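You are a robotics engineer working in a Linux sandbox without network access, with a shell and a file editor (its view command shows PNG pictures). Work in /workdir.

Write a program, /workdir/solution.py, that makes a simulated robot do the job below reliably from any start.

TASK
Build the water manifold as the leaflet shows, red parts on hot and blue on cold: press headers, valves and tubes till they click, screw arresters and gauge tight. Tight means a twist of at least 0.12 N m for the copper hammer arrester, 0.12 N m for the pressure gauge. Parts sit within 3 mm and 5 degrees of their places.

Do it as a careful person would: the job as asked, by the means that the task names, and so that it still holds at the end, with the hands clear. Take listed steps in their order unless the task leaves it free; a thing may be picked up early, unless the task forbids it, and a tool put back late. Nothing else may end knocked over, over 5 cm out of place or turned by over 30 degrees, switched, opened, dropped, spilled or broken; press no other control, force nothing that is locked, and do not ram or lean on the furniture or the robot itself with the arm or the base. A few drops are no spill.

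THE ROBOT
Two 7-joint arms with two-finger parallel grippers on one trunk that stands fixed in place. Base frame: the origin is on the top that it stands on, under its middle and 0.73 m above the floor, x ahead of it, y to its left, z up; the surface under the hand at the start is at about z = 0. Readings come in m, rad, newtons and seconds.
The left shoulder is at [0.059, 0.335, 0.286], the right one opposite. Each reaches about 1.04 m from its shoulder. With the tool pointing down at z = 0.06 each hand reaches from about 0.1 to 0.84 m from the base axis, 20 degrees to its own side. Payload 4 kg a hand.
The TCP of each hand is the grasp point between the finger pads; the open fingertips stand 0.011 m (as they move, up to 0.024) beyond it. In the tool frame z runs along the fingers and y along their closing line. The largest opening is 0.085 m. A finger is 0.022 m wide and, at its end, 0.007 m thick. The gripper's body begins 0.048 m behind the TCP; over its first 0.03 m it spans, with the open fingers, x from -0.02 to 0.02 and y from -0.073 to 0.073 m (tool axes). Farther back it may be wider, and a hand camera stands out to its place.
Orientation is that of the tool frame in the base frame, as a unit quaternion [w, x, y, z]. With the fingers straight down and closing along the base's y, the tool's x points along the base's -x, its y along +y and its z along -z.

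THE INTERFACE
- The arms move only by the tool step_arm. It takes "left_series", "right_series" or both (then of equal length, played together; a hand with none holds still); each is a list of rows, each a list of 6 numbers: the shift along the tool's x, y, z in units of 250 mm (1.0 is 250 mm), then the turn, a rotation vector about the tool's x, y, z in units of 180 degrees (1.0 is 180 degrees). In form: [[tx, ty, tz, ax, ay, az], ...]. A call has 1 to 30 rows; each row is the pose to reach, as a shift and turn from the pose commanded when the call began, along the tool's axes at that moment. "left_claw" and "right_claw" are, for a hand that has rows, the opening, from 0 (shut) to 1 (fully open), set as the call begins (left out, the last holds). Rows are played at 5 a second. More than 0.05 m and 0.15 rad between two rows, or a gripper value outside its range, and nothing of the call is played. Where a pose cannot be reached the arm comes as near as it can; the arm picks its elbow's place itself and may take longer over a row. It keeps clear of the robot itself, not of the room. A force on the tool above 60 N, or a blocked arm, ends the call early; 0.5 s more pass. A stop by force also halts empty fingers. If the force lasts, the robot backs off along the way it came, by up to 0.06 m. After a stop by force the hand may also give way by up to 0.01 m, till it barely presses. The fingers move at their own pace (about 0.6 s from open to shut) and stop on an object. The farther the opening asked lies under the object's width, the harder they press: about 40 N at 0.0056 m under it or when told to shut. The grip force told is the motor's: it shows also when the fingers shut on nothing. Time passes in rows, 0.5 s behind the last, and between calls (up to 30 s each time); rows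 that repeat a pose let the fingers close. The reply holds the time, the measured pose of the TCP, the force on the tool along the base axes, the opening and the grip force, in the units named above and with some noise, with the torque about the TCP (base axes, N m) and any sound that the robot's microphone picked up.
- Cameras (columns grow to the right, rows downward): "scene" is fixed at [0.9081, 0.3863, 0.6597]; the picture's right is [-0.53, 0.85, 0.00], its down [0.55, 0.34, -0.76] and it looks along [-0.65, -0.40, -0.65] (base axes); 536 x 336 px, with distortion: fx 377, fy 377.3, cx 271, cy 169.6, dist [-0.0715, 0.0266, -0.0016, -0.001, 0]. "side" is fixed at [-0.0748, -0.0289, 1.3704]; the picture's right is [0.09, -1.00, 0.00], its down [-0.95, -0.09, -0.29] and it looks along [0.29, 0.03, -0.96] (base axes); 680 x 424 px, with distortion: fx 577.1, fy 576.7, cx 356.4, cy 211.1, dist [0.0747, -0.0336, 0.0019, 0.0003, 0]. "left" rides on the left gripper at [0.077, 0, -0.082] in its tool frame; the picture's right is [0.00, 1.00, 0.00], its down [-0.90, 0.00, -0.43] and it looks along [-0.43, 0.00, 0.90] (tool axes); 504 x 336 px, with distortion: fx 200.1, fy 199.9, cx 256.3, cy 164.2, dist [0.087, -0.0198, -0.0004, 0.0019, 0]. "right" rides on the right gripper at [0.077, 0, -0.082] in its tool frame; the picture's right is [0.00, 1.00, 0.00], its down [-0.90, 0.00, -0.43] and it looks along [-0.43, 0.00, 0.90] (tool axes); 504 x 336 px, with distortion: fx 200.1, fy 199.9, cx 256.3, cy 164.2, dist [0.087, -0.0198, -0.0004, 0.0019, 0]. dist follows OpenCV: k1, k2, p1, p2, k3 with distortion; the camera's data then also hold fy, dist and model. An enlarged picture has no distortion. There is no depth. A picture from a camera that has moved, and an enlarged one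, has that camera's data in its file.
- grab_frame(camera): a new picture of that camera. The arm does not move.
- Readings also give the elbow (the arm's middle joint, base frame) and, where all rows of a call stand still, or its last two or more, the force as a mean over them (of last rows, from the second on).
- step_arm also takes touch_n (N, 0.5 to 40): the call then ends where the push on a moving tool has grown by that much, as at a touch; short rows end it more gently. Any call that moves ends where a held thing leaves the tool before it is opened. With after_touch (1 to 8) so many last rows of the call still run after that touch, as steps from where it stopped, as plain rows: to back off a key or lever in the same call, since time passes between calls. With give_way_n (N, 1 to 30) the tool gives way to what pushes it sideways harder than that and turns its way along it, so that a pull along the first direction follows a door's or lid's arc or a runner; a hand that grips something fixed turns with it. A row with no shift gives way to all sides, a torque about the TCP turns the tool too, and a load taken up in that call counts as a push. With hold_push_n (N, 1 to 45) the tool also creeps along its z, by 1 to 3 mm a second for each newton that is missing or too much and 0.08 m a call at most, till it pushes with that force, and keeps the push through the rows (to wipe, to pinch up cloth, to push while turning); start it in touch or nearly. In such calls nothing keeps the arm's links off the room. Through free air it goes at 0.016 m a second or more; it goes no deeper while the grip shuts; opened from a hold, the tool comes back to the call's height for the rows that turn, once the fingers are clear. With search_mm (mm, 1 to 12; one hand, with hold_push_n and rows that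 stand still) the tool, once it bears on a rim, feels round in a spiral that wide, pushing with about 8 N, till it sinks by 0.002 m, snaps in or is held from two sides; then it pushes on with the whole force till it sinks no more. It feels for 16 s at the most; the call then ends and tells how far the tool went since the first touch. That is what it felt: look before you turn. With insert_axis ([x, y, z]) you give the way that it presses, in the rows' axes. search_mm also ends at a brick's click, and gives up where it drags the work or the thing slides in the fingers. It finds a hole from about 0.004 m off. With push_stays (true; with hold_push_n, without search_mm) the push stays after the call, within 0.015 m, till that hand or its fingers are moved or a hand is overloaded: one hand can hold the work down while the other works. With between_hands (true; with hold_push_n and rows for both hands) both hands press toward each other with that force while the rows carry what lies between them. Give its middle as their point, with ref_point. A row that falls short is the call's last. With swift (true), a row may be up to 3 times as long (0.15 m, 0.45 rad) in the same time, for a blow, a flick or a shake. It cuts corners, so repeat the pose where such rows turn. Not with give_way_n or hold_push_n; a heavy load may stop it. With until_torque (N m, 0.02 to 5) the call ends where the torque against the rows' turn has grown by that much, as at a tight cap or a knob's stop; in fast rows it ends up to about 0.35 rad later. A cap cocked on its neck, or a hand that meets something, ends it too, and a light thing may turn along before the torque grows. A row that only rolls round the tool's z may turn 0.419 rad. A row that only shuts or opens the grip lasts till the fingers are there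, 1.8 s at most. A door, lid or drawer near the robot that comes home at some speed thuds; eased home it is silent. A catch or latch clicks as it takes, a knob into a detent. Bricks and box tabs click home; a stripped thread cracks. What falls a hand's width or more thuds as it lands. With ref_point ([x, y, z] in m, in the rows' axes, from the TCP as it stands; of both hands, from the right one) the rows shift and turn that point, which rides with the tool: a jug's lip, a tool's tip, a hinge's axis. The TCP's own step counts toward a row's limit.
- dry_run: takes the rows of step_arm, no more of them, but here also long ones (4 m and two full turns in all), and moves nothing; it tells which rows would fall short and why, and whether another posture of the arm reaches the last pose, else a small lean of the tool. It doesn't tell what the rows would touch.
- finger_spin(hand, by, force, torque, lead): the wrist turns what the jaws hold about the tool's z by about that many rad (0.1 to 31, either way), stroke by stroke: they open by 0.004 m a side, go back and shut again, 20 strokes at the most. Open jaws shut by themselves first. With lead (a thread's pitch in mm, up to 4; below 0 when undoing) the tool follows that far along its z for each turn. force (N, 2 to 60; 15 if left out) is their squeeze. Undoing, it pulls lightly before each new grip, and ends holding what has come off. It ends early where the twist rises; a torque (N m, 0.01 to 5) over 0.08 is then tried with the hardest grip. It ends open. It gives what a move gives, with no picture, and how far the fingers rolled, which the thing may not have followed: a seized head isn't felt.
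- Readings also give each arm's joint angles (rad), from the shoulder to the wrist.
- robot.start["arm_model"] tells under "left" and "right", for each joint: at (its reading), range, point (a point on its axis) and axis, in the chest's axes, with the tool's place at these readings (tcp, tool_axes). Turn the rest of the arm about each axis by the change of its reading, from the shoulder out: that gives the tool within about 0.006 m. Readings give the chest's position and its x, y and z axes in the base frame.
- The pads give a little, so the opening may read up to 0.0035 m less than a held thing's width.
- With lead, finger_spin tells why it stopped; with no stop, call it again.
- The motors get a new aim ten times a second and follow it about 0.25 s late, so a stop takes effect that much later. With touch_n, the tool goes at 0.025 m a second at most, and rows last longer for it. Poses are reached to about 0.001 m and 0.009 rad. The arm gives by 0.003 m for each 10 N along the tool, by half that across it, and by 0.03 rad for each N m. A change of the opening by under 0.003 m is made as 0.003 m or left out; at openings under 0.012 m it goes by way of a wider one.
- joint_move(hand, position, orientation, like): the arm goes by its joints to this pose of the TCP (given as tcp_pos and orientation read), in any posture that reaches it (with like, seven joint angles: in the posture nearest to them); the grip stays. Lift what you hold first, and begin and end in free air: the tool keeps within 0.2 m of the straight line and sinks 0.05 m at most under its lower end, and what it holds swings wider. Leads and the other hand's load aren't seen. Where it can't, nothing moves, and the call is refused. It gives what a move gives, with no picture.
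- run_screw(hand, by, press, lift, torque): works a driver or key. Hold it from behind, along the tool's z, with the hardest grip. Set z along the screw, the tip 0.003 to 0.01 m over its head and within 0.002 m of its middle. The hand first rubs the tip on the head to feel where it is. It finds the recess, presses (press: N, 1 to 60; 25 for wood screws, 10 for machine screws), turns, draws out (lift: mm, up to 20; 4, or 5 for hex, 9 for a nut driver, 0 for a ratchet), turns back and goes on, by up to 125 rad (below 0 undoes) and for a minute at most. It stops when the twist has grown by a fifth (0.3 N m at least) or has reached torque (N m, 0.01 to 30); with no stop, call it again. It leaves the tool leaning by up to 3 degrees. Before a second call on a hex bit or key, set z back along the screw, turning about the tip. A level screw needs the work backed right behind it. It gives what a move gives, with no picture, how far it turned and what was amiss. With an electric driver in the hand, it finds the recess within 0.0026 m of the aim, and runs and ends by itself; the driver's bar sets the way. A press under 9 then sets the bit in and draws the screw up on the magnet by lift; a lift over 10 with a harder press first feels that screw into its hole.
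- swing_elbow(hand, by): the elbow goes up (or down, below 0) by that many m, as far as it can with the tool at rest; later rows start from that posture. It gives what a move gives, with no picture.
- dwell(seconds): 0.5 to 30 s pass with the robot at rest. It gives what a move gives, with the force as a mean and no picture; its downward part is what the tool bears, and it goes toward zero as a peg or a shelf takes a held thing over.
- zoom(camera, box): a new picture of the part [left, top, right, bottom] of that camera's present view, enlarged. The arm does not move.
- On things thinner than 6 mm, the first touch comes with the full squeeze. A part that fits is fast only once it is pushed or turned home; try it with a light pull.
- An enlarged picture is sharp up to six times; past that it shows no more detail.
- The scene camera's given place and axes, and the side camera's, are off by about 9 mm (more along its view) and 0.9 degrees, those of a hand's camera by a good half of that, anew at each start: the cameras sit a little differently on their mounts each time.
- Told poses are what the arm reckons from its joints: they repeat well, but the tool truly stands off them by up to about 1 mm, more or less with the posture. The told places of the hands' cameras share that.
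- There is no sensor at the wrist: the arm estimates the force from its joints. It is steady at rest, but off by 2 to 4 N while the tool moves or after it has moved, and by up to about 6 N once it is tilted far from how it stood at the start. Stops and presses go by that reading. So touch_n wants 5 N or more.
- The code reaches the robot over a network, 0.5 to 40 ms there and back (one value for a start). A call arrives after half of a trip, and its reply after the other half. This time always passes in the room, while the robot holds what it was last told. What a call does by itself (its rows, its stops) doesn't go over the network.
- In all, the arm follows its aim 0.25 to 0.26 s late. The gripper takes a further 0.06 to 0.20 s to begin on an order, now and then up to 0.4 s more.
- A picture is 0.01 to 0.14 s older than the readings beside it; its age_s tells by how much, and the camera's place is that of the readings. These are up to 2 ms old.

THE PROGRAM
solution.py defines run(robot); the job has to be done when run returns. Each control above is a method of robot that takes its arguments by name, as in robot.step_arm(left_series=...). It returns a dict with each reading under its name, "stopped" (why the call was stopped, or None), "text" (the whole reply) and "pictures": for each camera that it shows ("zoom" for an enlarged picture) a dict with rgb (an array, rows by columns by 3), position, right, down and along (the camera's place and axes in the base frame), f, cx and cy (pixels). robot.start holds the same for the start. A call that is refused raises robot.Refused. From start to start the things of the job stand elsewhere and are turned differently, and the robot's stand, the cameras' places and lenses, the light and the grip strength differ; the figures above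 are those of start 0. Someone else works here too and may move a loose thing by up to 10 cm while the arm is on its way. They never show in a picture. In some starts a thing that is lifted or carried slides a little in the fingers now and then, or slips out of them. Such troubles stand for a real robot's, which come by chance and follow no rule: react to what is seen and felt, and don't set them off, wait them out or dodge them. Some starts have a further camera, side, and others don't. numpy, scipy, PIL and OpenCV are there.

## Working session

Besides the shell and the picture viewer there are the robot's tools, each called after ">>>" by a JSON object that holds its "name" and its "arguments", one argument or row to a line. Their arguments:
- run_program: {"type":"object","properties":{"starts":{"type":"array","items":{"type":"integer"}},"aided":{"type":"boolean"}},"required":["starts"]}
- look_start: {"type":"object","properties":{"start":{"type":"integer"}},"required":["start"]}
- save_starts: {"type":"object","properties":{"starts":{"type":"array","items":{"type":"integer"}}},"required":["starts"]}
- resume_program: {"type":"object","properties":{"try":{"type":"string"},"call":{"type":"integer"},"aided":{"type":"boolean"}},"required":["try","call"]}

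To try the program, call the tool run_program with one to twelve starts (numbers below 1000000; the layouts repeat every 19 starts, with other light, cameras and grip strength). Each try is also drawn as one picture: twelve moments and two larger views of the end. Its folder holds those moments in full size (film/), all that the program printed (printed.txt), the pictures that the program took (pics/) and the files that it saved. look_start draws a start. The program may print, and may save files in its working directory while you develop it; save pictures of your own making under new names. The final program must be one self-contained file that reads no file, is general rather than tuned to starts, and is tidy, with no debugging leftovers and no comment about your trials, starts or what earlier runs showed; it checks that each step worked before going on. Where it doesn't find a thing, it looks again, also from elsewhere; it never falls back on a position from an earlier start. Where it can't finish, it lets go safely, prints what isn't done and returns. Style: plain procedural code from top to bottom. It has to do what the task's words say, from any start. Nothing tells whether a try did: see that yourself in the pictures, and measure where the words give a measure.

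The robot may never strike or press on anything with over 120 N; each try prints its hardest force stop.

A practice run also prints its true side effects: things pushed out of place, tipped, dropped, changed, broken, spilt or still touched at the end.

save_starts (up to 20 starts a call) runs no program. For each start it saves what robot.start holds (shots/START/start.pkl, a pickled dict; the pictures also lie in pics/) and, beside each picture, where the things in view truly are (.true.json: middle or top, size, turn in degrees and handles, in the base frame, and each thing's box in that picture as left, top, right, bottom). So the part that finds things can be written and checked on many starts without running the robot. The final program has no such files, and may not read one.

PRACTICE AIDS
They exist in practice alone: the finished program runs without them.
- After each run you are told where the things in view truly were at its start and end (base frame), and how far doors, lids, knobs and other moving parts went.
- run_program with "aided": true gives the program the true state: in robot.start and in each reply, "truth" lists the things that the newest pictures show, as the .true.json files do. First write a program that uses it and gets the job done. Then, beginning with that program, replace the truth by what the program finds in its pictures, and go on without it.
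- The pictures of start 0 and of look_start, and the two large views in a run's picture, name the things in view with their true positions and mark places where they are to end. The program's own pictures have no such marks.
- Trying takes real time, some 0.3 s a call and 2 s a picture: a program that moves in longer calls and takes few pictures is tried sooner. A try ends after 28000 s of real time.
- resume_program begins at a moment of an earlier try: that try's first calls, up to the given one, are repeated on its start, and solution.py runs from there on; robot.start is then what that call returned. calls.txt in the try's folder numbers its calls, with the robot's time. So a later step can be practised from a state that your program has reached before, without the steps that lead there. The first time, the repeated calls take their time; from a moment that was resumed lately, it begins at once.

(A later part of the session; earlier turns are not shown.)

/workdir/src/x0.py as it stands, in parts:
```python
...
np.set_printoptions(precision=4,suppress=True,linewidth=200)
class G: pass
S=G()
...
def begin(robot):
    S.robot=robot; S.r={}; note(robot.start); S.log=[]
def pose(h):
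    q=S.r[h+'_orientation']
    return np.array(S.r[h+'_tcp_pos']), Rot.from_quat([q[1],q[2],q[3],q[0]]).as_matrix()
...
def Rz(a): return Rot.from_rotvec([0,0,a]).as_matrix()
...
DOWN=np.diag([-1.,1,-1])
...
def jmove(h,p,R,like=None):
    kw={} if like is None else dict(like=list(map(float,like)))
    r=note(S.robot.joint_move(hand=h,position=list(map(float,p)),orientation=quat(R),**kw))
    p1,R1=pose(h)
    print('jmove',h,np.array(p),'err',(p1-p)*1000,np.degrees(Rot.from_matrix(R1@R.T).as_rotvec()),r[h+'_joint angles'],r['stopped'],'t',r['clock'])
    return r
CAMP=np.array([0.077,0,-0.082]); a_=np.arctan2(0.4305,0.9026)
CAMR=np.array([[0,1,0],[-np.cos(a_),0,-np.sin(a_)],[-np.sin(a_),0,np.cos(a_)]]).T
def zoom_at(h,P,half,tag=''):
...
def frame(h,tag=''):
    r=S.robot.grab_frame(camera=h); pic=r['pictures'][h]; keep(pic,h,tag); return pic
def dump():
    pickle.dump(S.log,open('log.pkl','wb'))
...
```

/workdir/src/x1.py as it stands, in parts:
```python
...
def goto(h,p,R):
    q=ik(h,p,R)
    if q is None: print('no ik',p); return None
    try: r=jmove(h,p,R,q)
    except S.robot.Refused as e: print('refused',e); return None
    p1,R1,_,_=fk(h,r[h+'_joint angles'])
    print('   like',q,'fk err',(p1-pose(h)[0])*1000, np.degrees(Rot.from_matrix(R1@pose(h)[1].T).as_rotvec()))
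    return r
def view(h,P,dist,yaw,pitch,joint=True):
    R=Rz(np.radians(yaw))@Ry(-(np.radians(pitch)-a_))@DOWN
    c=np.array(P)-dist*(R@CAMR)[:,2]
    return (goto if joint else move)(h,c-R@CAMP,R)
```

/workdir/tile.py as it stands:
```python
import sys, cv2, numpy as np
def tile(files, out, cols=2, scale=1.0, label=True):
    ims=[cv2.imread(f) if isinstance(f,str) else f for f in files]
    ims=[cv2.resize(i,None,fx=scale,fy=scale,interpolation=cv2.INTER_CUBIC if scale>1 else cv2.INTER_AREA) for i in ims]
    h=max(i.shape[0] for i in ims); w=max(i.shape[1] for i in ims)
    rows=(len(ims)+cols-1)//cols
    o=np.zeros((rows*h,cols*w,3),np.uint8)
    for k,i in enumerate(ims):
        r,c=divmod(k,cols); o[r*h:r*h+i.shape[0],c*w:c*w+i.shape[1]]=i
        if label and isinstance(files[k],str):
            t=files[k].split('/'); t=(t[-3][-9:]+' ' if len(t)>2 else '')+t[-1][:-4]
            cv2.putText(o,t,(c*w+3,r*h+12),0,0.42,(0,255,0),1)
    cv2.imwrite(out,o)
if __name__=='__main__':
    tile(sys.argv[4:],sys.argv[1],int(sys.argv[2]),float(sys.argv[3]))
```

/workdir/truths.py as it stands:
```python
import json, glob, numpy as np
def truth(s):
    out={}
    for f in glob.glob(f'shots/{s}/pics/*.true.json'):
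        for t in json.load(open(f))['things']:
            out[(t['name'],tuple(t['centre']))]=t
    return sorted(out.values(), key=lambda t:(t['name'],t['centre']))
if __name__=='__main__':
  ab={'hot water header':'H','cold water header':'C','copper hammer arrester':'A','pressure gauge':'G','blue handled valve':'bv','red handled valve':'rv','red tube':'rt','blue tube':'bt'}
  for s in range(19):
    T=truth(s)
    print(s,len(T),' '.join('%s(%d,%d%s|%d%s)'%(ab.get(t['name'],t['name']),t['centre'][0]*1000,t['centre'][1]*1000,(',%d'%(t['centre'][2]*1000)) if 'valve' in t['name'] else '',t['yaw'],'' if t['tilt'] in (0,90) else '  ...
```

>>> {"name": "run_program", "arguments": {
  "starts": [0]
}}

```text
start 0: the program ran to its end; ended at 153 s after 121 calls; force stops 0; side effects: none; picture: runs/004_start0/film.png
truly, at the start (base frame, m): hot water header middle [0.403, 0.028, 0.026], turned -85.0 degrees; cold water header middle [0.464, -0.006, 0.026], turned -91.0 degrees; copper hammer arrester middle [0.442, 0.195, 0.014], turned 163.0 degrees; copper hammer arrester middle [0.459, -0.339, 0.014], turned 33.0 degrees; pressure gauge middle [0.466, -0.203, 0.024], turned -47.0 degrees; blue handled valve middle [0.147, -0.116, 0.011], turned 0.0 degrees; blue handled valve middle [0.302, -0.165, 0.012], turned 56.0 degrees; blue handled valve middle [0.324, -0.369, 0.011], turned -10.0 degrees; red handled valve middle [0.127, 0.04, 0.011], turned 13.0 degrees; red handled valve middle [0.341, 0.262, 0.011], turned 71.0 degrees; red handled valve middle [0.497, 0.296, 0.011], turned -77.0 degrees; red tube middle [0.24, 0.342, 0.051], turned -90.0 degrees; red tube middle [0.3, 0.342, 0.051], turned -90.0 degrees; red tube middle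 [0.36, 0.342, 0.051], turned -90.0 degrees; blue tube middle [0.24, -0.288, 0.051], turned -90.0 degrees; blue tube middle [0.3, -0.288, 0.051], turned -90.0 degrees
truly, at the end (base frame, m): hot water header middle [0.403, 0.028, 0.026], turned -85.0 degrees; cold water header middle [0.464, -0.006, 0.026], turned -91.0 degrees; copper hammer arrester middle [0.442, 0.195, 0.014], turned 163.0 degrees; copper hammer arrester middle [0.459, -0.339, 0.014], turned 33.0 degrees; pressure gauge middle [0.466, -0.203, 0.024], turned -47.0 degrees; blue handled valve middle [0.147, -0.116, 0.011], turned 0.0 degrees; blue handled valve middle [0.302, -0.165, 0.012], turned 56.0 degrees; blue handled valve middle [0.324, -0.369, 0.011], turned -10.0 degrees; red handled valve middle [0.127, 0.04, 0.011], turned 13.0 degrees; red handled valve middle [0.341, 0.262, 0.011], turned 71.0 degrees; red handled valve middle [0.497, 0.296, 0.011], turned -77.0 degrees; red tube middle [0.24, 0.342, 0.051], turned -90.0 degrees; red tube middle [0.3, 0.342, 0.051], turned -90.0 degrees; red tube middle [0.36, 0.342, 0.051], turned -90.0 degrees; blue tube middle [0.24, -0.288, 0.051], turned -90.0 degrees; blue tube middle [0.3, -0.288, 0.051], turned -90.0 degrees
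54  0.2213 -0.1451  1.9915  0.0394  0.9315  0.8702] fk err [-0.5276 -0.4535  0.4468] [-0.0547  0.1003 -0.0039]
move left [0.33 0.12 0.2 ] err [-0.1 -0.1  0.4] [-0.3242  0.      0.    ] F [1.1, -0.7, -0.2] w 0.0851 None t 138.9 []
jmove right [ 0.33   -0.1328  0.3242] err [ 0.3    -0.0608 -0.1989] [-0.2238 -0.0433  0.0686] [-0.26, 0.19, 0.044, 2.251, -1.061, 1.417, -0.667] None t 139.7
   like [-0.3152  0.1941 -0.0183  2.2533 -1.0621  1.4059 -0.6699] fk err [-0.0347 -0.4786  0.2834] [-0.0793 -0.0854  0.0583]
jmove left [0.33 0.12 0.2 ] err [-0.1 -0.1  0.4] [-0.3242  0.      0.    ] [0.545, 0.216, -0.127, 1.993, 0.026, 0.93, 0.887] None t 140.5
   like [ 0.5354  0.2213 -0.1451  1.9915  0.0394  0.9315  0.8702] fk err [ 0.1857 -0.1351  0.7384] [-0.1201  0.0143 -0.0467]
move left [0.33 0.12 0.2 ] err [-0.1  0.1 -0.8] [ 0.3242 -0.      0.1621] F [0.9, -0.8, -0.2] w 0.0388 None t 142.1 []
jmove right [ 0.33   -0.1328  0.3242] err [ 0.3    -0.0608 -0.1989] [-0.2238 -0.0433  0.0686] [-0.26, 0.19, 0.044, 2.251, -1.061, 1.417, -0.667] None t 142.8
   like [-0.3152  0.1941 -0.0183  2.2533 -1.0621  1.4059 -0.6699] fk err [-0.0347 -0.4786  0.2834] [-0.0793 -0.0854  0.0583]
jmove left [0.33 0.12 0.2 ] err [0.1 0.  0.2] [ 0.3242 -0.      0.1621] [0.555, 0.222, -0.127, 1.988, 0.04, 0.939, 0.867] None t 143.7
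   like [ 0.5354  0.2213 -0.1451  1.9915  0.0394  0.9315  0.8702] fk err [-0.5058  0.2736  0.155 ] [ 0.0586  0.0684 -0.1047]
move left [0.33 0.12 0.2 ] err [ 0.  -0.1  0. ] [-0.162  -0.3239  0.081 ] F [0.5, -0.6, -0.8] w 0.0 None t 145.2 []
jmove right [ 0.33   -0.1328  0.3242] err [ 0.3    -0.0608 -0.1989] [-0.2238 -0.0433  0.0686] [-0.26, 0.19, 0.044, 2.251, -1.061, 1.417, -0.667] None t 145.9
   like [-0.3152  0.1941 -0.0183  2.2533 -1.0621  1.4059 -0.6699] fk err [-0.0347 -0.4786  0.2834] [-0.0793 -0.0854  0.0583]
jmove left [0.33 0.12 0.2 ] err [-0.2 -0.1 -0.1] [ 0.      0.     -0.1146] [0.742, 0.213, 0.101, 1.998, -0.026, 0.932, -0.627] None t 151.1
   like [ 0.7381  0.213   0.0972  1.9983 -0.0256  0.9316 -0.6279] fk err [0.1901 0.0117 0.1849] [ 0.0242 -0.0158  0.0657]
move left [0.33 0.12 0.2 ] err [-0.3 -0.1 -0.2] [ 0.      0.     -0.1146] F [1.1, 0.7, -0.3] w 0.0381 None t 152.6 []
jmove right [ 0.33   -0.1328  0.3242] err [ 0.3    -0.0608 -0.1989] [-0.2238 -0.0433  0.0686] [-0.26, 0.19, 0.044, 2.251, -1.061, 1.417, -0.667] None t 153.4
   like [-0.3152  0.1941 -0.0183  2.2533 -1.0621  1.4059 -0.6699] fk err [-0.0347 -0.4786  0.2834] [-0.0793 -0.0854  0.0583]
```

```bash
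cd /workdir; cut -c1-220 runs/004_start0/printed.txt | head -34; python3 - <<'EOF'
import pickle,cv2,sys
sys.path.insert(0,'.')
from tile import tile
L=pickle.load(open('runs/004_start0/log.pkl','rb'))
g=[l['pic']['rgb'][:,:,::-1] for l in L if l['tag']=='grip']
b=[l['pic']['rgb'][:,:,::-1] for l in L if l['tag']=='board' and l['box']]
tile(g+b[1:5],'tmp/a.png',3,1)
EOF
```

```text
jmove right [ 0.35 -0.42  0.3 ] err [-0.4  0.2  0.4] [-0.1146 -0.1146  0.3438] [-0.234, 0.007, 0.07, 1.876, 0.0, 1.257, -2.833] None t 16.0
   like [-0.1623  0.0075  0.1444  1.8782 -0.0012  1.256  -2.8345] fk err [0.2171 0.2148 0.3924] [ 0.0546  0.0337 -0.085 ]
jmove left [0.3042 0.02   0.2428] err [-0.1989 -0.4    -0.4392] [ 0.2235 -0.2054 -0.0506] [0.55, 0.517, -0.216, 1.496, -0.19, 1.471, 2.435] None t 18.6
   like [ 0.5772  0.5135 -0.1687  1.4966 -0.2125  1.4759  2.4596] fk err [0.0516 0.689  0.1873] [0.0125 0.0224 0.0639]
jmove left [0.1882 0.02   0.2301] err [-0.4975  0.2    -0.2839] [-0.0045 -0.0849  0.1145] [1.243, 0.14, -0.005, 1.979, 0.091, 0.998, 1.845] None t 21.4
   like [1.2862 0.139  0.0488 1.981  0.0803 0.9977 1.8609] fk err [-0.3    -0.9904  0.58  ] [-0.0637 -0.0176 -0.1082]
jmove left [0.2384 0.0747 0.2364] err [ 0.0906  0.3835 -0.614 ] [ 0.136  -0.18   -0.2582] [2.014, 0.169, 1.216, 2.028, -0.175, 1.068, -2.808] None t 35.9
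   like [ 2.0427  0.1856  1.266   2.0259 -0.1988  1.0764 -2.7793] fk err [-0.2933 -0.0581  0.2551] [-0.075  -0.0102  0.0796]
jmove left [0.3016 0.0747 0.2364] err [-0.2906 -0.2165  0.286 ] [ 0.2518 -0.0172 -0.0974] [0.794, 0.188, -0.031, 1.89, 0.019, 1.068, -1.88] None t 40.2
   like [ 0.7882  0.1873 -0.0332  1.8944  0.0165  1.0628 -1.8761] fk err [ 0.1476 -0.4913  0.6547] [-0.0873 -0.0339  0.0434]
jmove left [0.3332 0.02   0.2364] err [ 0.2188  0.1    -0.314 ] [-0.001   0.0407  0.2292] [0.937, 0.314, 0.115, 1.723, -0.033, 1.103, -0.817] None t 44.3
   like [ 0.9372  0.3124  0.1156  1.7226 -0.0326  1.103  -0.8127] fk err [-0.5863 -0.0702 -0.4413] [0.0691 0.0509 0.006 ]
jmove left [ 0.3016 -0.0347  0.2364] err [ 0.6094 -0.0835 -0.014 ] [0.0614 0.0667 0.0977] [0.948, 0.368, -0.047, 1.639, 0.019, 1.127, 0.045] None t 47.8
   like [ 0.9718  0.3651 -0.0141  1.6436  0.0049  1.1244  0.0601] fk err [ 0.0844 -0.3823  0.3121] [-0.0125 -0.0892  0.0306]
jmove left [ 0.2384 -0.0347  0.2364] err [-0.3094 -0.1835  0.386 ] [0.1038 0.0901 0.0009] [0.972, 0.307, -0.176, 1.735, 0.051, 1.101, 0.93] None t 51.4
   like [ 0.9995  0.3058 -0.1405  1.7368  0.0392  1.0972  0.9432] fk err [0.1475 0.7929 0.3051] [-0.0427 -0.0441  0.0823]
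jmove left [0.35 0.42 0.3 ] err [-0.2  0.1  0.1] [ 0.1146  0.     -0.1146] [-0.037, 0.003, 0.269, 1.881, 0.002, 1.257, -2.834] None t 63.2
   like [-0.1625  0.0072  0.1445  1.8785 -0.0012  1.2562 -2.8343] fk err [0.1814 0.2465 0.4107] [ 0.0514  0.0009 -0.0167]
jmove right [0.3042 0.02   0.2428] err [-0.3989  0.      0.0608] [-0.274  -0.0936 -0.1729] [0.611, 0.576, -0.23, 1.395, -0.194, 1.494, 2.36] None t 79.0
   like [ 0.637   0.5726 -0.1812  1.3956 -0.2186  1.4983  2.3872] fk err [-0.2009 -0.1607  0.0625] [ 0.0331 -0.0386  0.0715]
jmove right [0.1882 0.02   0.2301] err [-0.5975 -0.4    -0.1839] [-0.1145 -0.0849 -0.0045] [1.255, 0.223, -0.033, 1.873, 0.099, 1.026, 1.803] None t 81.7
   like [1.303  0.2227 0.0297 1.8739 0.0802 1.0236 1.8266] fk err [-0.2109  0.0684  0.5324] [ 0.0817 -0.0247 -0.0574]
jmove right [0.2384 0.0747 0.2364] err [ 0.0906 -0.2165  0.186 ] [-0.1188 -0.166   0.0975] [1.051, 0.384, -0.14, 1.62, 0.054, 1.138, 0.894] None t 85.4
   like [ 1.0706  0.382  -0.1083  1.6215  0.0365  1.135   0.9082] fk err [-0.2813 -0.2334 -0.0161] [-0.0532  0.0053  0.0712]
jmove right [0.3016 0.0747 0.2364] err [ 0.1094 -0.3165 -0.414 ] [-0.1188  0.166  -0.0975] [1.035, 0.44, 0.01, 1.525, -0.007, 1.171, 0.023] None t 89.0
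   like [ 1.0298  0.4383 -0.0001  1.5284 -0.0003  1.1663  0.0175] fk err [0.0016 0.2759 0.5153] [0.0265 0.0172 0.0405]
jmove right [0.3332 0.02   0.2364] err [ 0.0188 -0.2     0.486 ] [0.1141 0.1553 0.1151] [0.99, 0.379, 0.117, 1.621, -0.044, 1.14, -0.862] None t 92.6
   like [ 0.9884  0.3794  0.1103  1.622  -0.0376  1.1371 -0.8702] fk err [ 0.0716 -0.2443  0.0385] [-0.0432  0.0374 -0.0593]
jmove right [ 0.3016 -0.0347  0.2364] err [-0.1906 -0.3835  0.486 ] [-0.0521 -0.133  -0.2568] [0.902, 0.25, 0.016, 1.808, 0.007, 1.086, -1.941] None t 96.7
   like [ 0.8863  0.2523 -0.0027  1.8074  0.0099  1.085  -1.9406] fk err [ 0.3214 -0.0183  0.1884] [0.0117 0.0095 0.0217]
jmove right [ 0.2384 -0.0347  0.2364] err [ 0.0906 -0.2835 -0.014 ] [0.2033 0.1476 0.0996] [1.997, 0.321, 1.257, 1.937, -0.339, 1.133, -2.7] None t 101.0
   like [ 2.0124  0.3368  1.2837  1.9354 -0.3533  1.1408 -2.6838] fk err [ 0.2497 -0.2375  0.2568] [-0.0153 -0.0484 -0.1389]
jmove right [ 0.35 -0.42  0.3 ] err [-0.3  0.   0.1] [0.2292 0.     0.    ] [0.183, -0.003, 0.494, 1.887, -0.002, 1.258, -2.829] None t 107.5
   like [-0.1623  0.0075  0.1444  1.8782 -0.0012  1.256  -2.8345] fk err [-0.0959  0.2737  0.3167] [-0.0393 -0.0186  0.0515]
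```

View /workdir/tmp/a.png

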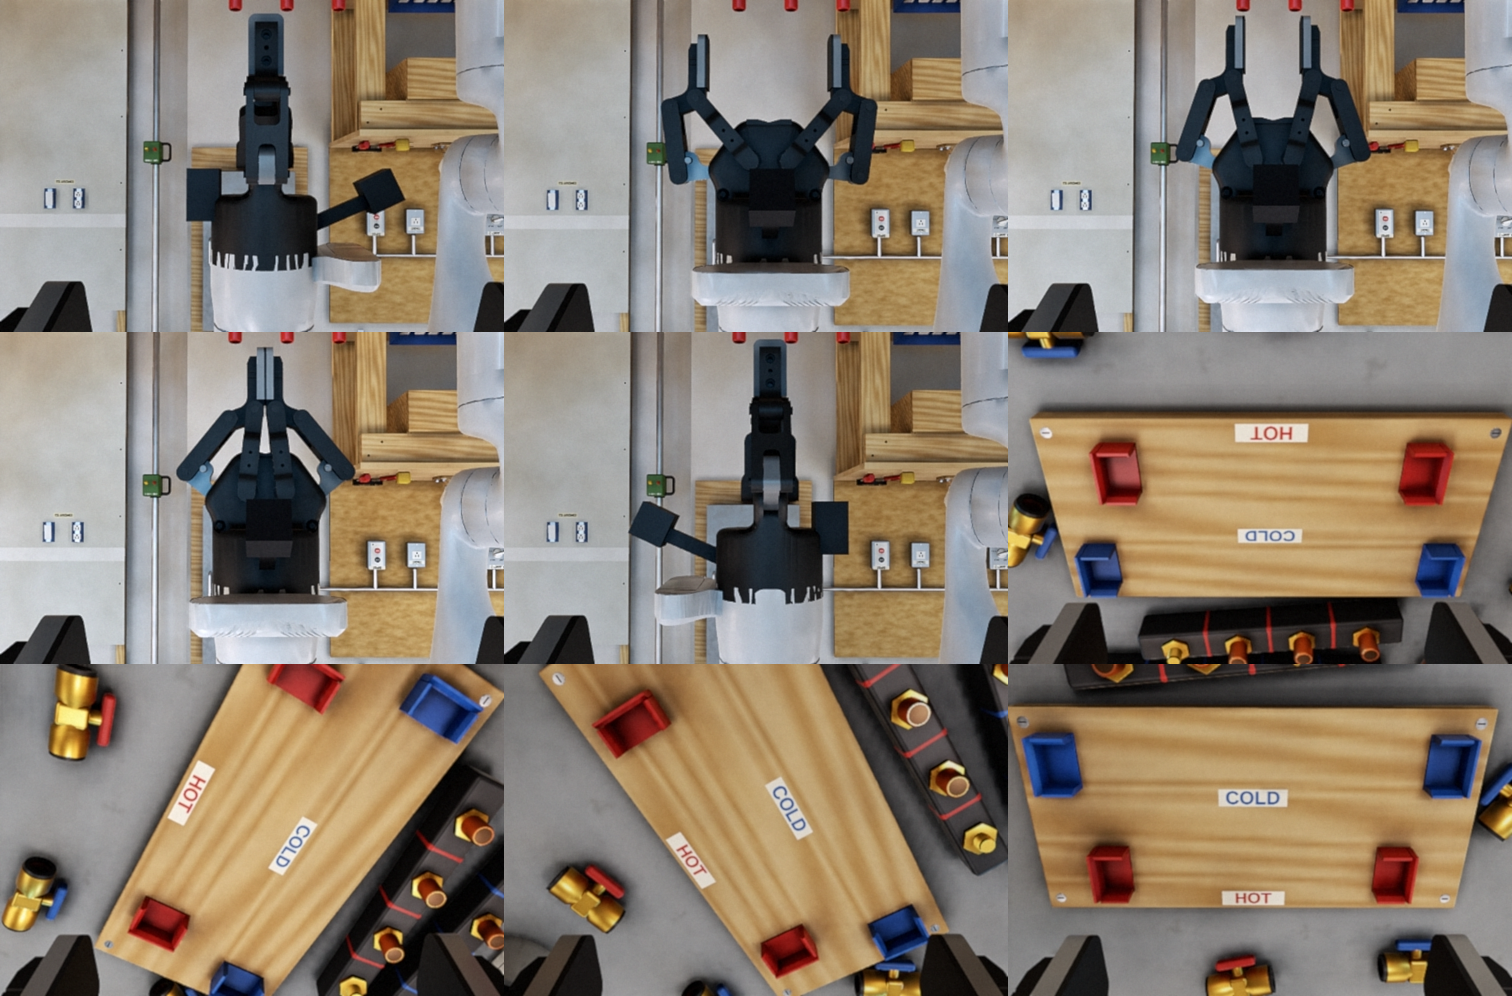

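```bash
cd /workdir; cat > ba.py <<'EOF'
import pickle,cv2,numpy as np,itertools
from scipy.spatial.transform import Rotation as Rot
from scipy.optimize import least_squares
np.set_printoptions(precision=4,suppress=True,linewidth=200)
def camof(l,x=np.zeros(6)):
    p=l['pic']; R=np.array([p['right'],p['down'],p['along']]).T
    U,_,V=np.linalg.svd(R); R=U@V
    return np.array(p['position'])+R@x[:3], R@Rot.from_rotvec(x[3:]).as_matrix()
def rays(l,uv):
    p=l['pic']; K=np.array([[p['f'],0,p['cx']],[0,p.get('fy',p['f']),p['cy']],[0,0,1]])
    n=cv2.undistortPoints(np.float64(uv).reshape(-1,1,2),K,np.array(p.get('dist',[0,0,0,0,0]),float)).reshape(-1,2)
    return np.c_[n,np.ones(len(n))]
def proj(l,P,x=np.zeros(6)):
    c,R=camof(l,x); p=l['pic']; v=(np.asarray(P)-c)@R; n=v[...,:2]/v[...,2:]
    if 'dist' in p:
        k1,k2,p1,p2,k3=p['dist']; X,Y=n[...,0],n[...,1]; r2=X*X+Y*Y; k=1+k1*r2+k2*r2*r2
        n=np.stack([X*k+2*p1*X*Y+p2*(r2+2*X*X),Y*k+p1*(r2+2*Y*Y)+2*p2*X*Y],-1)
    return n*[p['f'],p.get('fy',p['f'])]+[p['cx'],p['cy']]
def ortho(l,x,z,x0,x1,y0,y1,res):
    X,Y=np.meshgrid(np.arange(x1,x0,-res),np.arange(y1,y0,-res),indexing='ij')
    uv=proj(l,np.stack([X,Y,np.full_like(X,z)],-1),x).astype(np.float32)
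    return cv2.remap(l['pic']['rgb'],uv[...,0],uv[...,1],cv2.INTER_CUBIC)
def calibrate(L,z=0.015):
    sift=cv2.SIFT_create(contrastThreshold=0.015); F=[]
    for l in L:
        res=0.0007 if l['box'] else 0.0012
        o=ortho(l,np.zeros(6),z,0.05,0.7,-0.4,0.45,res)
        k,d=sift.detectAndCompute(cv2.cvtColor(o,cv2.COLOR_RGB2GRAY),cv2.erode((o.sum(2)>0).astype(np.uint8),np.ones((15,15))))
        P=np.array([[0.7-a.pt[1]*res,0.45-a.pt[0]*res,z] for a in k]); F.append((P,d,rays(l,proj(l,P))))
    M=[]
    for i,j in itertools.combinations(range(len(L)),2):
        if np.linalg.norm(L[i]['pic']['position']-L[j]['pic']['position'])<0.03: continue
        m=[a for a,b in cv2.BFMatcher().knnMatch(F[i][1],F[j][1],k=2) if a.distance<0.65*b.distance and np.linalg.norm(F[i][0][a.queryIdx]-F[j][0][a.trainIdx])<0.03]
        if m: M.append((i,j,F[i][2][[a.queryIdx for a in m]],F[j][2][[a.trainIdx for a in m]]))
    def res(x):
        C=[camof(l,x[:6] if l['hand']=='left' else x[6:]) for l in L]; o=[]
        for i,j,a,b in M:
            a=a@C[i][1].T; b=b@C[j][1].T; n=np.cross(a,b); o.append(n@(C[i][0]-C[j][0])/np.linalg.norm(n,axis=1)*1000)
        return np.concatenate(o)
    r=least_squares(res,np.zeros(12),loss='cauchy',f_scale=0.5,x_scale=0.01)
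    print(len(r.fun),np.median(abs(r.fun)),r.x.reshape(2,6)*[1e3,1e3,1e3,57.3,57.3,57.3])
    return dict(left=r.x[:6],right=r.x[6:])
if __name__=='__main__':
    L=pickle.load(open('runs/004_start0/log.pkl','rb'))
    B=[l for l in L if l['tag']=='board']
    calibrate([l for l in B if l['box']]); calibrate([l for l in B if not l['box']])
    X=calibrate(B); pickle.dump(X,open('tmp/cal0.pkl','wb'))
    for l in L[:30:6]:
        c,R=camof(l); p,T=l['pose']; print(T.T@(c-p),(T.T@R).T.ravel())
EOF
python3 ba.py
```

```text
5647 0.40071898223232216 [[ -0.6924  -0.8703 296.8666  -0.7088   0.6893   0.5211]
 [ -0.4264   0.0916 297.5526   1.7164  -0.5283   0.7098]]
4286 0.3961449212590711 [[ -0.1156  -0.2828 314.1725  -0.1043  -0.638    2.2658]
 [ -0.2448  -0.3216 314.1121   1.4054  -0.5337   1.5011]]
14071 0.32120135113427295 [[ -0.388   -0.216  330.1784 -54.6738   3.9411 -77.3012]
 [ -0.1359  -0.323  329.8525 -68.1422  68.2951 -47.7154]]
[ 0.0766 -0.0006 -0.082 ] [ 0.0013  1.      0.0003 -0.9027  0.0013 -0.4302 -0.4302  0.0003  0.9027]
[ 0.0764 -0.0012 -0.082 ] [ 0.0004  1.     -0.0019 -0.9026 -0.0004 -0.4305 -0.4305  0.0019  0.9026]
[ 0.0761 -0.0002 -0.082 ] [ 0.0009  1.     -0.0011 -0.9025  0.0004 -0.4306 -0.4306  0.0014  0.9025]
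[ 0.0764  0.0009 -0.0819] [ 0.0004  1.     -0.0003 -0.903   0.0002 -0.4296 -0.4296  0.0005  0.903 ]
[ 0.0773  0.001  -0.0818] [ 0.0004  1.      0.0012 -0.9031  0.0009 -0.4294 -0.4294 -0.0009  0.9031]
```

```bash
cd /workdir; python3 - <<'EOF'
import re
s=open('ba.py').read()
s=s.replace("o.append(n@(C[i][0]-C[j][0])/np.linalg.norm(n,axis=1)*1000)","o.append(n@(C[i][0]-C[j][0])/np.linalg.norm(n,axis=1)*1000*0.3/np.linalg.norm(np.cross(a,C[i][0]-C[j][0]),axis=1)*np.linalg.norm(n,axis=1)/np.linalg.norm(b,axis=1))")
s=s.replace("    return np.array(p['position'])+R@x[:3]","    if MODE[0]==1: return l['pose'][0]+l['pose'][1]@[0.077,0,-0.082]+R@x[:3], R@Rot.from_rotvec(x[3:]).as_matrix()\n    return np.array(p['position'])+R@x[:3]")
s=s.replace("def camof","MODE=[0]\ndef camof",1)
s=s[:s.index("    calibrate([l for l in B if l['box']])")]+'''    for m in (1,0):
        MODE[0]=m
        calibrate([l for l in B if not l['box']])
        X=calibrate([l for l in B if l['box']]); pickle.dump(X,open('tmp/cal0.pkl','wb'))
    for l in L[:84:6]:
        c,R=camof(l); p,T=l['pose']; print(l['hand'],p,(c-p-T@[0.077,0,-0.082])*1000)
'''
open('ba.py','w').write(s)
EOF
python3 ba.py
```

```text
4178 0.5070054897604507 [[-1.7954 -2.9306 59.3773  0.2785  0.379  -0.2225]
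 [-4.5698 -0.2249 65.2471  1.1801 -0.2132 -0.2161]]
5672 0.32991326415349587 [[-2.7321 -2.6445 72.4015  0.397   0.5359 -0.4584]
 [-5.018  -0.2323 78.4241  1.2653 -0.1301 -0.487 ]]
4286 0.634242118818703 [[ -2.2528  -4.7567 -78.9052   0.235    0.3223  -0.1042]
 [ -6.205   -0.2623 -70.6749   1.1312  -0.323    0.0127]]
5647 0.4038203250018265 [[ -0.4905  -4.3012 -50.5755   0.341    0.0295   0.2681]
 [ -7.2637   0.0393 -38.5926   1.2444  -0.1485  -0.4734]]
left [0.304  0.0196 0.2424] [ 0.3829 -0.6126 -0.1368]
left [0.1877 0.0202 0.2298] [ 0.6094 -1.2395  0.0188]
left [0.2385 0.0751 0.2358] [ 0.3036 -0.8384 -0.0046]
left [0.3013 0.0745 0.2367] [ 0.4716 -0.934  -0.0685]
left [0.3334 0.0201 0.2361] [ 0.2591 -1.0067 -0.2134]
left [ 0.3022 -0.0348  0.2364] [ 0.1497 -1.2138  0.1478]
left [ 0.2381 -0.0349  0.2368] [ 0.4104 -0.4869  0.0923]
right [0.3038 0.02   0.2429] [-0.427  -0.1157 -0.7033]
right [0.1876 0.0196 0.2299] [ 0.1096 -0.0577 -0.581 ]
right [0.2385 0.0745 0.2366] [ 0.193   0.0312 -0.5195]
right [0.3017 0.0744 0.236 ] [ 0.107  -0.2688 -0.5195]
right [0.3332 0.0198 0.2369] [-0.2066  0.011  -0.5605]
right [ 0.3014 -0.0351  0.2369] [-0.153   0.2575 -0.7157]
right [ 0.2385 -0.035   0.2364] [-0.0866  0.2221 -0.7303]
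```

```bash
cd /workdir; cat > exp/e3.py <<'EOF'
def run(robot):
    begin(robot)
    goto('right',[0.45,-0.45,0.3],Rz(-1.0)@DOWN)
    h='left'
    PTS=dict(hl=[0.225,0.13,0.025],hr=[0.225,-0.085,0.025],cl=[0.315,0.16,0.025],cr=[0.315,-0.11,0.025],h1=[0.395,0.11,0.03],h4=[0.41,-0.055,0.03],c5=[0.464,-0.116,0.03],lab=[0.26,0.02,0.015],g=[0.466,-0.203,0.024])
    for P,d,yaw,pitch in [([0.27,0.1,0.02],0.25,0,0),([0.27,-0.08,0.02],0.22,0,10),([0.36,-0.1,0.02],0.22,0,45),([0.36,-0.1,0.02],0.25,90,50),([0.3,0.08,0.02],0.4,90,10),([0.3,0.08,0.02],0.22,90,20),
        ([0.27,0.1,0.02],0.22,180,45),([0.3,-0.1,0.02],0.22,180,30),([0.35,-0.1,0.02],0.22,-90,40),([0.3,0.1,0.02],0.3,-120,10)]:
        if view(h,P,d,yaw,pitch) is None: continue
        frame(h,'wide')
        p,R=pose(h); c=p+R@CAMP
        for k,Q in PTS.items():
            v=(R@CAMR).T@(np.array(Q)-c)
            if abs(v[0]/v[2])<0.85 and -0.6<v[1]/v[2]<0.35: zoom_at(h,Q,0.04,k)
    for P,d,yaw,pitch in [([0.52,0.15,0.06],0.3,-90,50),([0.5,0.0,0.06],0.45,-130,20)]:
        if view(h,P,d,yaw,pitch) is None: continue
        frame(h,'far')
    goto('left',[0.45,0.45,0.3],Rz(1.0)@DOWN)
    h='right'
    for P,d,yaw,pitch in [([0.466,-0.203,0.02],0.22,50,68),([0.466,-0.203,0.02],0.22,90,60),([0.4,-0.4,0.02],0.45,-90,20),([0.45,-0.3,0.02],0.45,180,10)]:
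        if view(h,P,d,yaw,pitch) is None: continue
        frame(h,'far'); zoom_at(h,P,0.04 if d<0.3 else 0.15,'r')
    dump()
EOF
sed -i "s/^    print('jmove'/    if VERB: print('jmove'/; s/^class G: pass/VERB=False\nclass G: pass/" src/x0.py; sed -i "s/^    print('   like'/    if VERB: print('   like'/" src/x1.py
cat src/x0.py src/x1.py exp/e3.py > solution.py
```

```text
(no output)
```

>>> {"name": "run_program", "arguments": {
  "starts": [0],
  "aided": true
}}

```text
start 0: the program ran to its end; ended at 86 s after 87 calls; force stops 0; side effects: none; picture: runs/005_start0/film.png
truly, at the start (base frame, m): hot water header middle [0.403, 0.028, 0.026], turned -85.0 degrees; cold water header middle [0.464, -0.006, 0.026], turned -91.0 degrees; copper hammer arrester middle [0.442, 0.195, 0.014], turned 163.0 degrees; copper hammer arrester middle [0.459, -0.339, 0.014], turned 33.0 degrees; pressure gauge middle [0.466, -0.203, 0.024], turned -47.0 degrees; blue handled valve middle [0.147, -0.116, 0.011], turned 0.0 degrees; blue handled valve middle [0.302, -0.165, 0.012], turned 56.0 degrees; blue handled valve middle [0.324, -0.369, 0.011], turned -10.0 degrees; red handled valve middle [0.127, 0.04, 0.011], turned 13.0 degrees; red handled valve middle [0.341, 0.262, 0.011], turned 71.0 degrees; red handled valve middle [0.497, 0.296, 0.011], turned -77.0 degrees; red tube middle [0.24, 0.342, 0.051], turned -90.0 degrees; red tube middle [0.3, 0.342, 0.051], turned -90.0 degrees; red tube middle [0.36, 0.342, 0.051], turned -90.0 degrees; blue tube middle [0.24, -0.288, 0.051], turned -90.0 degrees; blue tube middle [0.3, -0.288, 0.051], turned -90.0 degrees
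truly, at the end (base frame, m): hot water header middle [0.403, 0.028, 0.026], turned -85.0 degrees; cold water header middle [0.464, -0.006, 0.026], turned -91.0 degrees; copper hammer arrester middle [0.442, 0.195, 0.014], turned 163.0 degrees; copper hammer arrester middle [0.459, -0.339, 0.014], turned 33.0 degrees; pressure gauge middle [0.466, -0.203, 0.024], turned -47.0 degrees; blue handled valve middle [0.147, -0.116, 0.011], turned 0.0 degrees; blue handled valve middle [0.302, -0.165, 0.012], turned 56.0 degrees; blue handled valve middle [0.324, -0.369, 0.011], turned -10.0 degrees; red handled valve middle [0.127, 0.04, 0.011], turned 13.0 degrees; red handled valve middle [0.341, 0.262, 0.011], turned 71.0 degrees; red handled valve middle [0.497, 0.296, 0.011], turned -77.0 degrees; red tube middle [0.24, 0.342, 0.051], turned -90.0 degrees; red tube middle [0.3, 0.342, 0.051], turned -90.0 degrees; red tube middle [0.36, 0.342, 0.051], turned -90.0 degrees; blue tube middle [0.24, -0.288, 0.051], turned -90.0 degrees; blue tube middle [0.3, -0.288, 0.051], turned -90.0 degrees
```

```bash
cd /workdir; cat > tmp/t.py <<'EOF'
import sys; sys.path.insert(0,'.')
from ba import *
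from tile import tile
L=pickle.load(open('runs/005_start0/log.pkl','rb')); L0=[l for l in pickle.load(open('runs/004_start0/log.pkl','rb')) if l['tag'] in('board','clip')]
for m in (0,1):
    MODE[0]=m
    X=calibrate([l for l in L+L0 if l['tag'] in('wide','board','lab')])
pickle.dump(X,open('tmp/cal0.pkl','wb'))
print([(i,l['tag']) for i,l in enumerate(L)])
c=[l['pic']['rgb'][:,:,::-1] for l in L if l['tag'] in('cr','g','r','c5')]
tile(c,'tmp/a.png',5,0.66)
EOF
python3 tmp/t.py
```

```text
25936 0.6231358189116025 [[-1.8744 -4.1886 -0.0084  0.2358  0.2895  0.1113]
 [-4.5275 -0.8007  6.7905  1.0768 -0.4601  0.2303]]
26336 0.5129996289504353 [[-1.7558 -4.3297  0.242   0.2226  0.2767  0.1785]
 [-5.0211 -0.6224  7.3036  1.1787 -0.362   0.2063]]
[(0, 'wide'), (1, 'hl'), (2, 'hr'), (3, 'cl'), (4, 'lab'), (5, 'wide'), (6, 'hr'), (7, 'cr'), (8, 'lab'), (9, 'wide'), (10, 'cr'), (11, 'h4'), (12, 'c5'), (13, 'lab'), (14, 'g'), (15, 'wide'), (16, 'hr'), (17, 'cr'), (18, 'h4'), (19, 'c5'), (20, 'lab'), (21, 'g'), (22, 'wide'), (23, 'hl'), (24, 'hr'), (25, 'cl'), (26, 'cr'), (27, 'h1'), (28, 'h4'), (29, 'c5'), (30, 'lab'), (31, 'wide'), (32, 'hl'), (33, 'cl'), (34, 'h1'), (35, 'lab'), (36, 'wide'), (37, 'hl'), (38, 'hr'), (39, 'cl'), (40, 'lab'), (41, 'wide'), (42, 'hr'), (43, 'cr'), (44, 'h4'), (45, 'lab'), (46, 'wide'), (47, 'hr'), (48, 'cr'), (49, 'h4'), (50, 'c5'), (51, 'g'), (52, 'wide'), (53, 'hl'), (54, 'cl'), (55, 'h1'), (56, 'h4'), (57, 'c5'), (58, 'lab'), (59, 'far'), (60, 'far'), (61, 'far'), (62, 'r'), (63, 'far'), (64, 'r'), (65, 'far'), (66, 'r'), (67, 'far'), (68, 'r')]
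```

View /workdir/tmp/a.png

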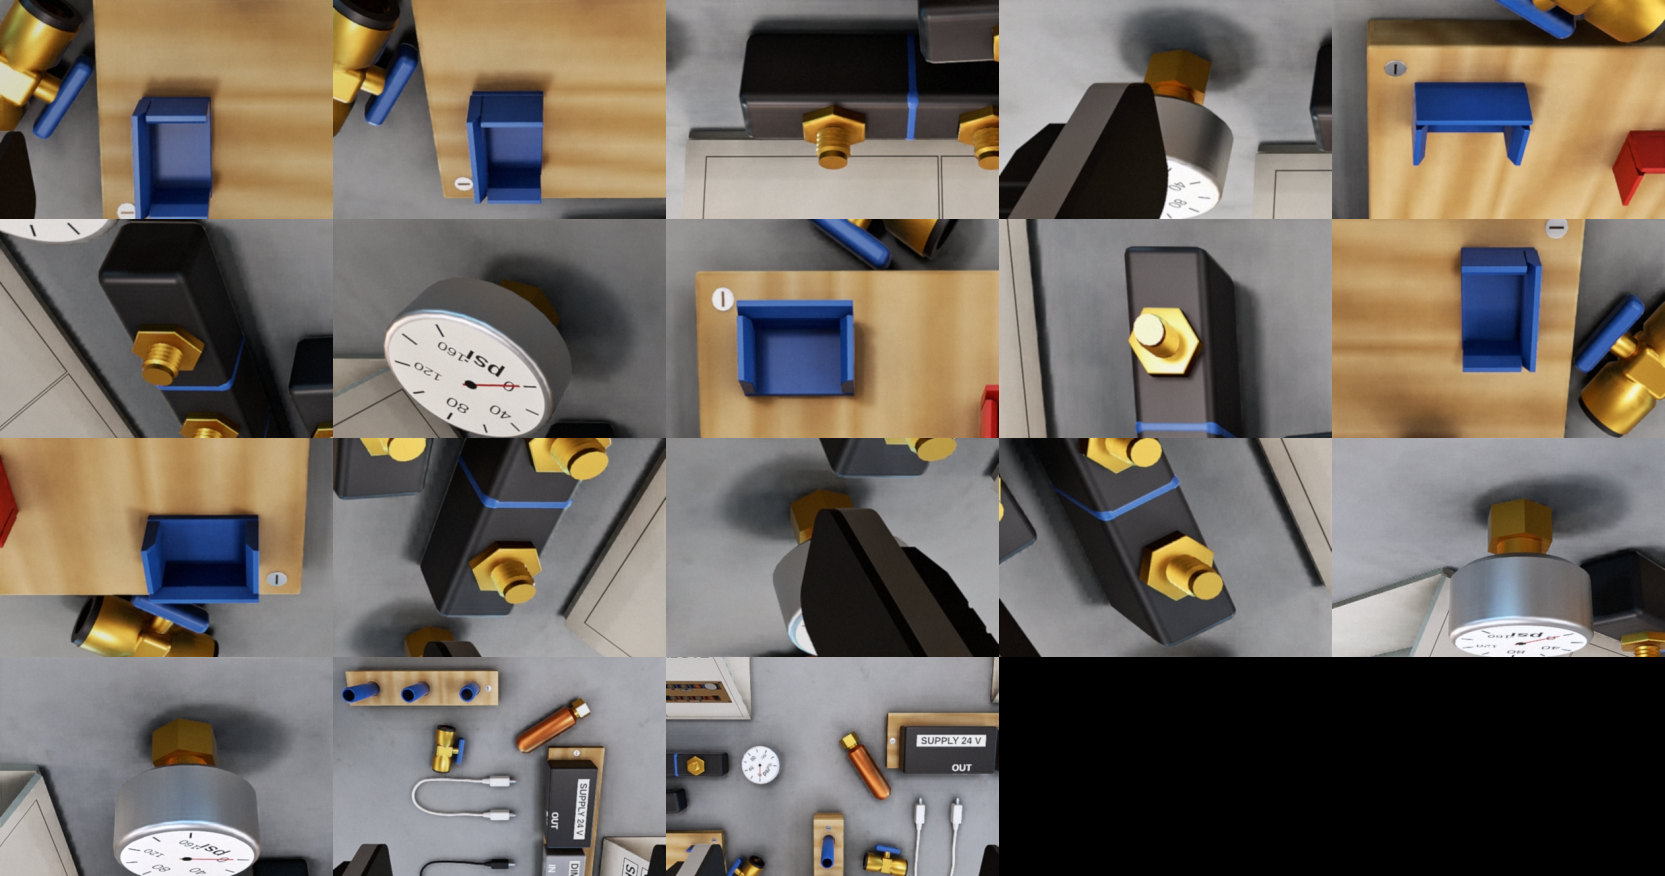

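```bash
cd /workdir; python3 tile.py tmp/a.png 5 0.66 shots/{0,1,2,3,4,5,6,7,8,9,10,11,12,13,14,15,16,17,18}/pics/000_right.png
```

```text
(no output)
```

View /workdir/tmp/a.png

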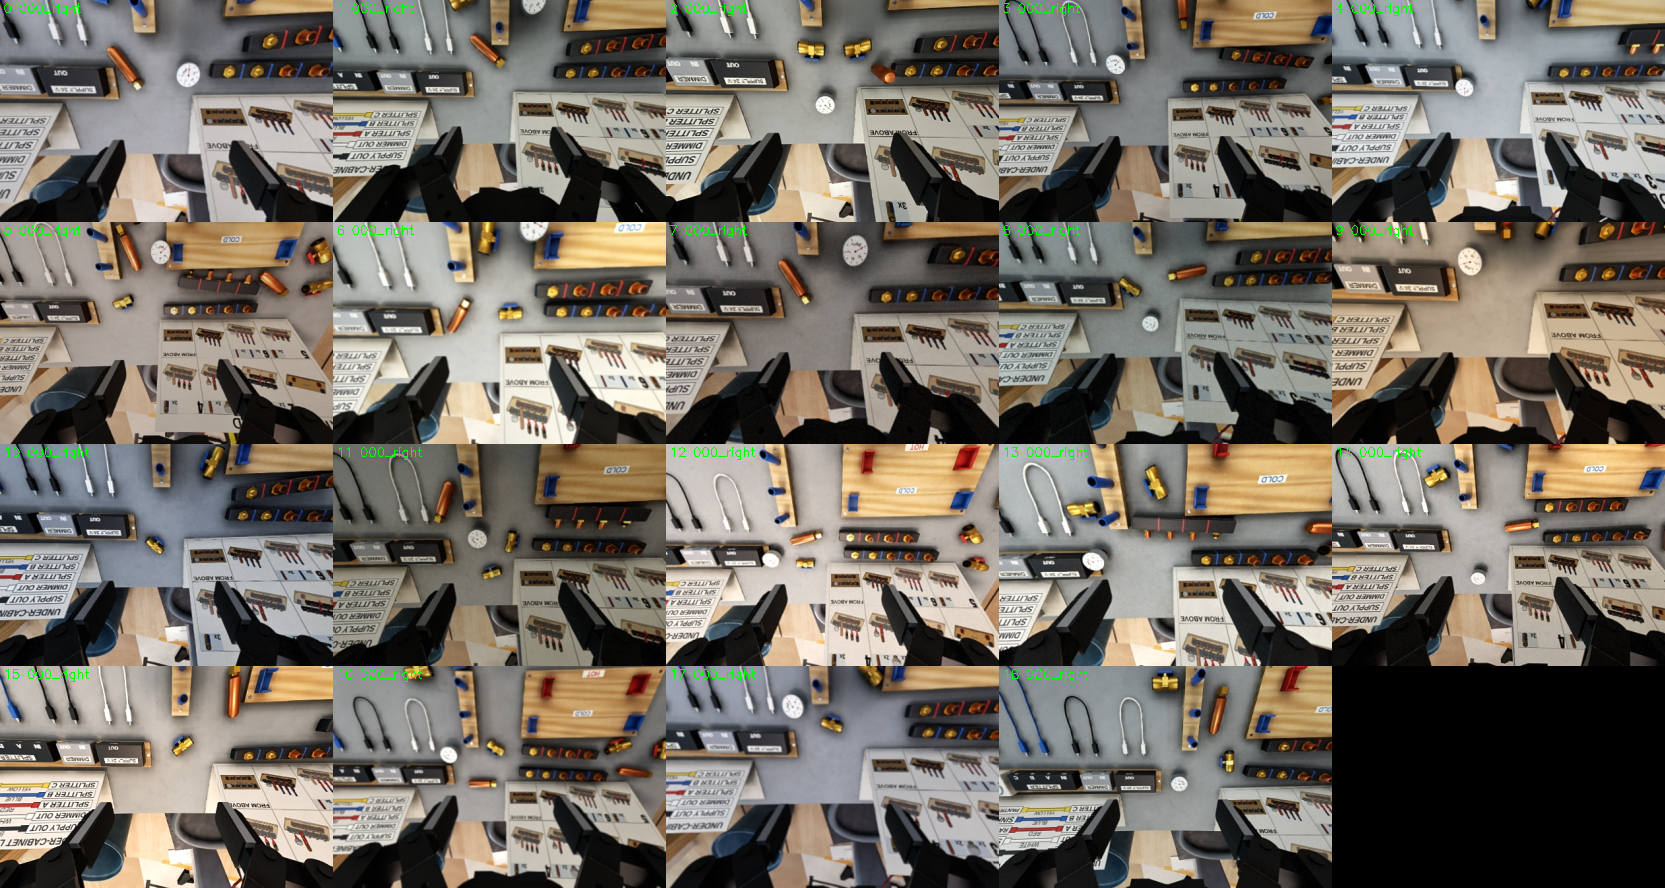

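```bash
cd /workdir; python3 - <<'EOF'
import pickle,numpy as np
from truths import truth
from scipy.spatial.transform import Rotation as Rot
np.set_printoptions(precision=4,suppress=True,linewidth=200)
norm={'hot water header':0,'cold water header':0,'copper hammer arrester':90,'pressure gauge':0,'blue handled valve':90,'red handled valve':90,'red tube':0,'blue tube':0}
for s in range(19):
    for t in truth(s):
        if t['tilt']!=norm[t['name']]: print(s,{k:v for k,v in t.items() if k!='box'})
for s in range(19):
    d=pickle.load(open(f'shots/{s}/start.pkl','rb')); p=d['pictures']['right']
    q=d['right_orientation']; T=Rot.from_quat([q[1],q[2],q[3],q[0]]).as_matrix()
    print(s,p['rgb'].shape,p['f'],p['cx'],p['cy'],T.T@(p['position']-d['right_tcp_pos']),T.T@p['along'],d['right_gripper_width'])
EOF
```

```text
2 {'name': 'copper hammer arrester', 'centre': [0.477, -0.142, 0.05], 'size': [0.027, 0.027, 0.1], 'yaw': 101.0, 'tilt': 0, 'foot_top_z': [0.0, 0.1]}
4 {'name': 'hot water header', 'centre': [0.405, 0.165, 0.015], 'size': [0.232, 0.03, 0.051], 'yaw': 90.0, 'tilt': 90, 'foot_top_z': [0.0, 0.03]}
5 {'name': 'hot water header', 'centre': [0.4, 0.012, 0.015], 'size': [0.232, 0.03, 0.051], 'yaw': -97.0, 'tilt': 90, 'foot_top_z': [0.0, 0.03]}
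11 {'name': 'hot water header', 'centre': [0.401, 0.01, 0.015], 'size': [0.232, 0.03, 0.051], 'yaw': 87.0, 'tilt': 90, 'foot_top_z': [0.0, 0.03]}
13 {'name': 'hot water header', 'centre': [0.394, 0.057, 0.015], 'size': [0.232, 0.03, 0.051], 'yaw': 86.0, 'tilt': 90, 'foot_top_z': [0.0, 0.03]}
15 {'name': 'hot water header', 'centre': [0.407, 0.577, 0.015], 'size': [0.232, 0.03, 0.051], 'yaw': -88.0, 'tilt': 90, 'foot_top_z': [0.0, 0.03]}
0 (336, 504, 3) 200.1 256.3 164.2 [ 0.0769 -0.     -0.0813] [-0.4305  0.0004  0.9027] 0.0851
1 (336, 504, 3) 200.1 256.3 164.2 [ 0.0723 -0.     -0.0715] [-0.4299  0.0007  0.9029] 0.0853
2 (336, 504, 3) 200.1 256.3 164.2 [ 0.0768 -0.0001 -0.0816] [-0.4311  0.0007  0.9024] 0.0853
3 (336, 504, 3) 200.1 256.3 164.2 [ 0.0767  0.0002 -0.0813] [-0.4293  0.0003  0.9032] 0.0853
4 (336, 504, 3) 200.1 256.3 164.2 [ 0.0771  0.     -0.081 ] [-0.431   0.0015  0.9024] 0.0853
5 (336, 504, 3) 200.1 256.3 164.2 [ 0.0769 -0.0002 -0.0811] [-0.4293  0.0005  0.9032] 0.085
6 (336, 504, 3) 200.1 256.3 164.2 [ 0.0769 -0.     -0.0813] [-0.4313 -0.0004  0.9023] 0.0851
7 (336, 504, 3) 200.1 256.3 164.2 [ 0.0766 -0.0001 -0.0815] [-0.4304  0.0008  0.9027] 0.0851
8 (336, 504, 3) 200.1 256.3 164.2 [ 0.0769 -0.0001 -0.0815] [-0.4287  0.0018  0.9035] 0.0851
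9 (336, 504, 3) 200.1 256.3 164.2 [ 0.0767 -0.0001 -0.0811] [-0.4317  0.0002  0.902 ] 0.0852
10 (336, 504, 3) 200.1 256.3 164.2 [ 0.077   0.0002 -0.0811] [-0.4306  0.0007  0.9026] 0.0853
11 (336, 504, 3) 200.1 256.3 164.2 [ 0.0768  0.     -0.0815] [-0.4314  0.0002  0.9022] 0.0853
12 (336, 504, 3) 200.1 256.3 164.2 [ 0.0769 -0.0001 -0.0813] [-0.4306  0.0006  0.9025] 0.0853
13 (336, 504, 3) 200.1 256.3 164.2 [ 0.0769 -0.0002 -0.0811] [-0.432   0.0006  0.9018] 0.0853
14 (336, 504, 3) 200.1 256.3 164.2 [ 0.0769 -0.0001 -0.0814] [-0.4298 -0.0004  0.9029] 0.0851
15 (336, 504, 3) 200.1 256.3 164.2 [ 0.077  -0.0001 -0.0813] [-0.4305  0.0001  0.9026] 0.0852
16 (336, 504, 3) 200.1 256.3 164.2 [ 0.0768  0.0001 -0.0812] [-0.4281 -0.      0.9038] 0.0852
17 (336, 504, 3) 200.1 256.3 164.2 [ 0.0769 -0.0002 -0.081 ] [-0.4292  0.0005  0.9032] 0.0853
18 (336, 504, 3) 200.1 256.3 164.2 [ 0.0772 -0.     -0.0817] [-0.4298  0.0022  0.9029] 0.0853
```

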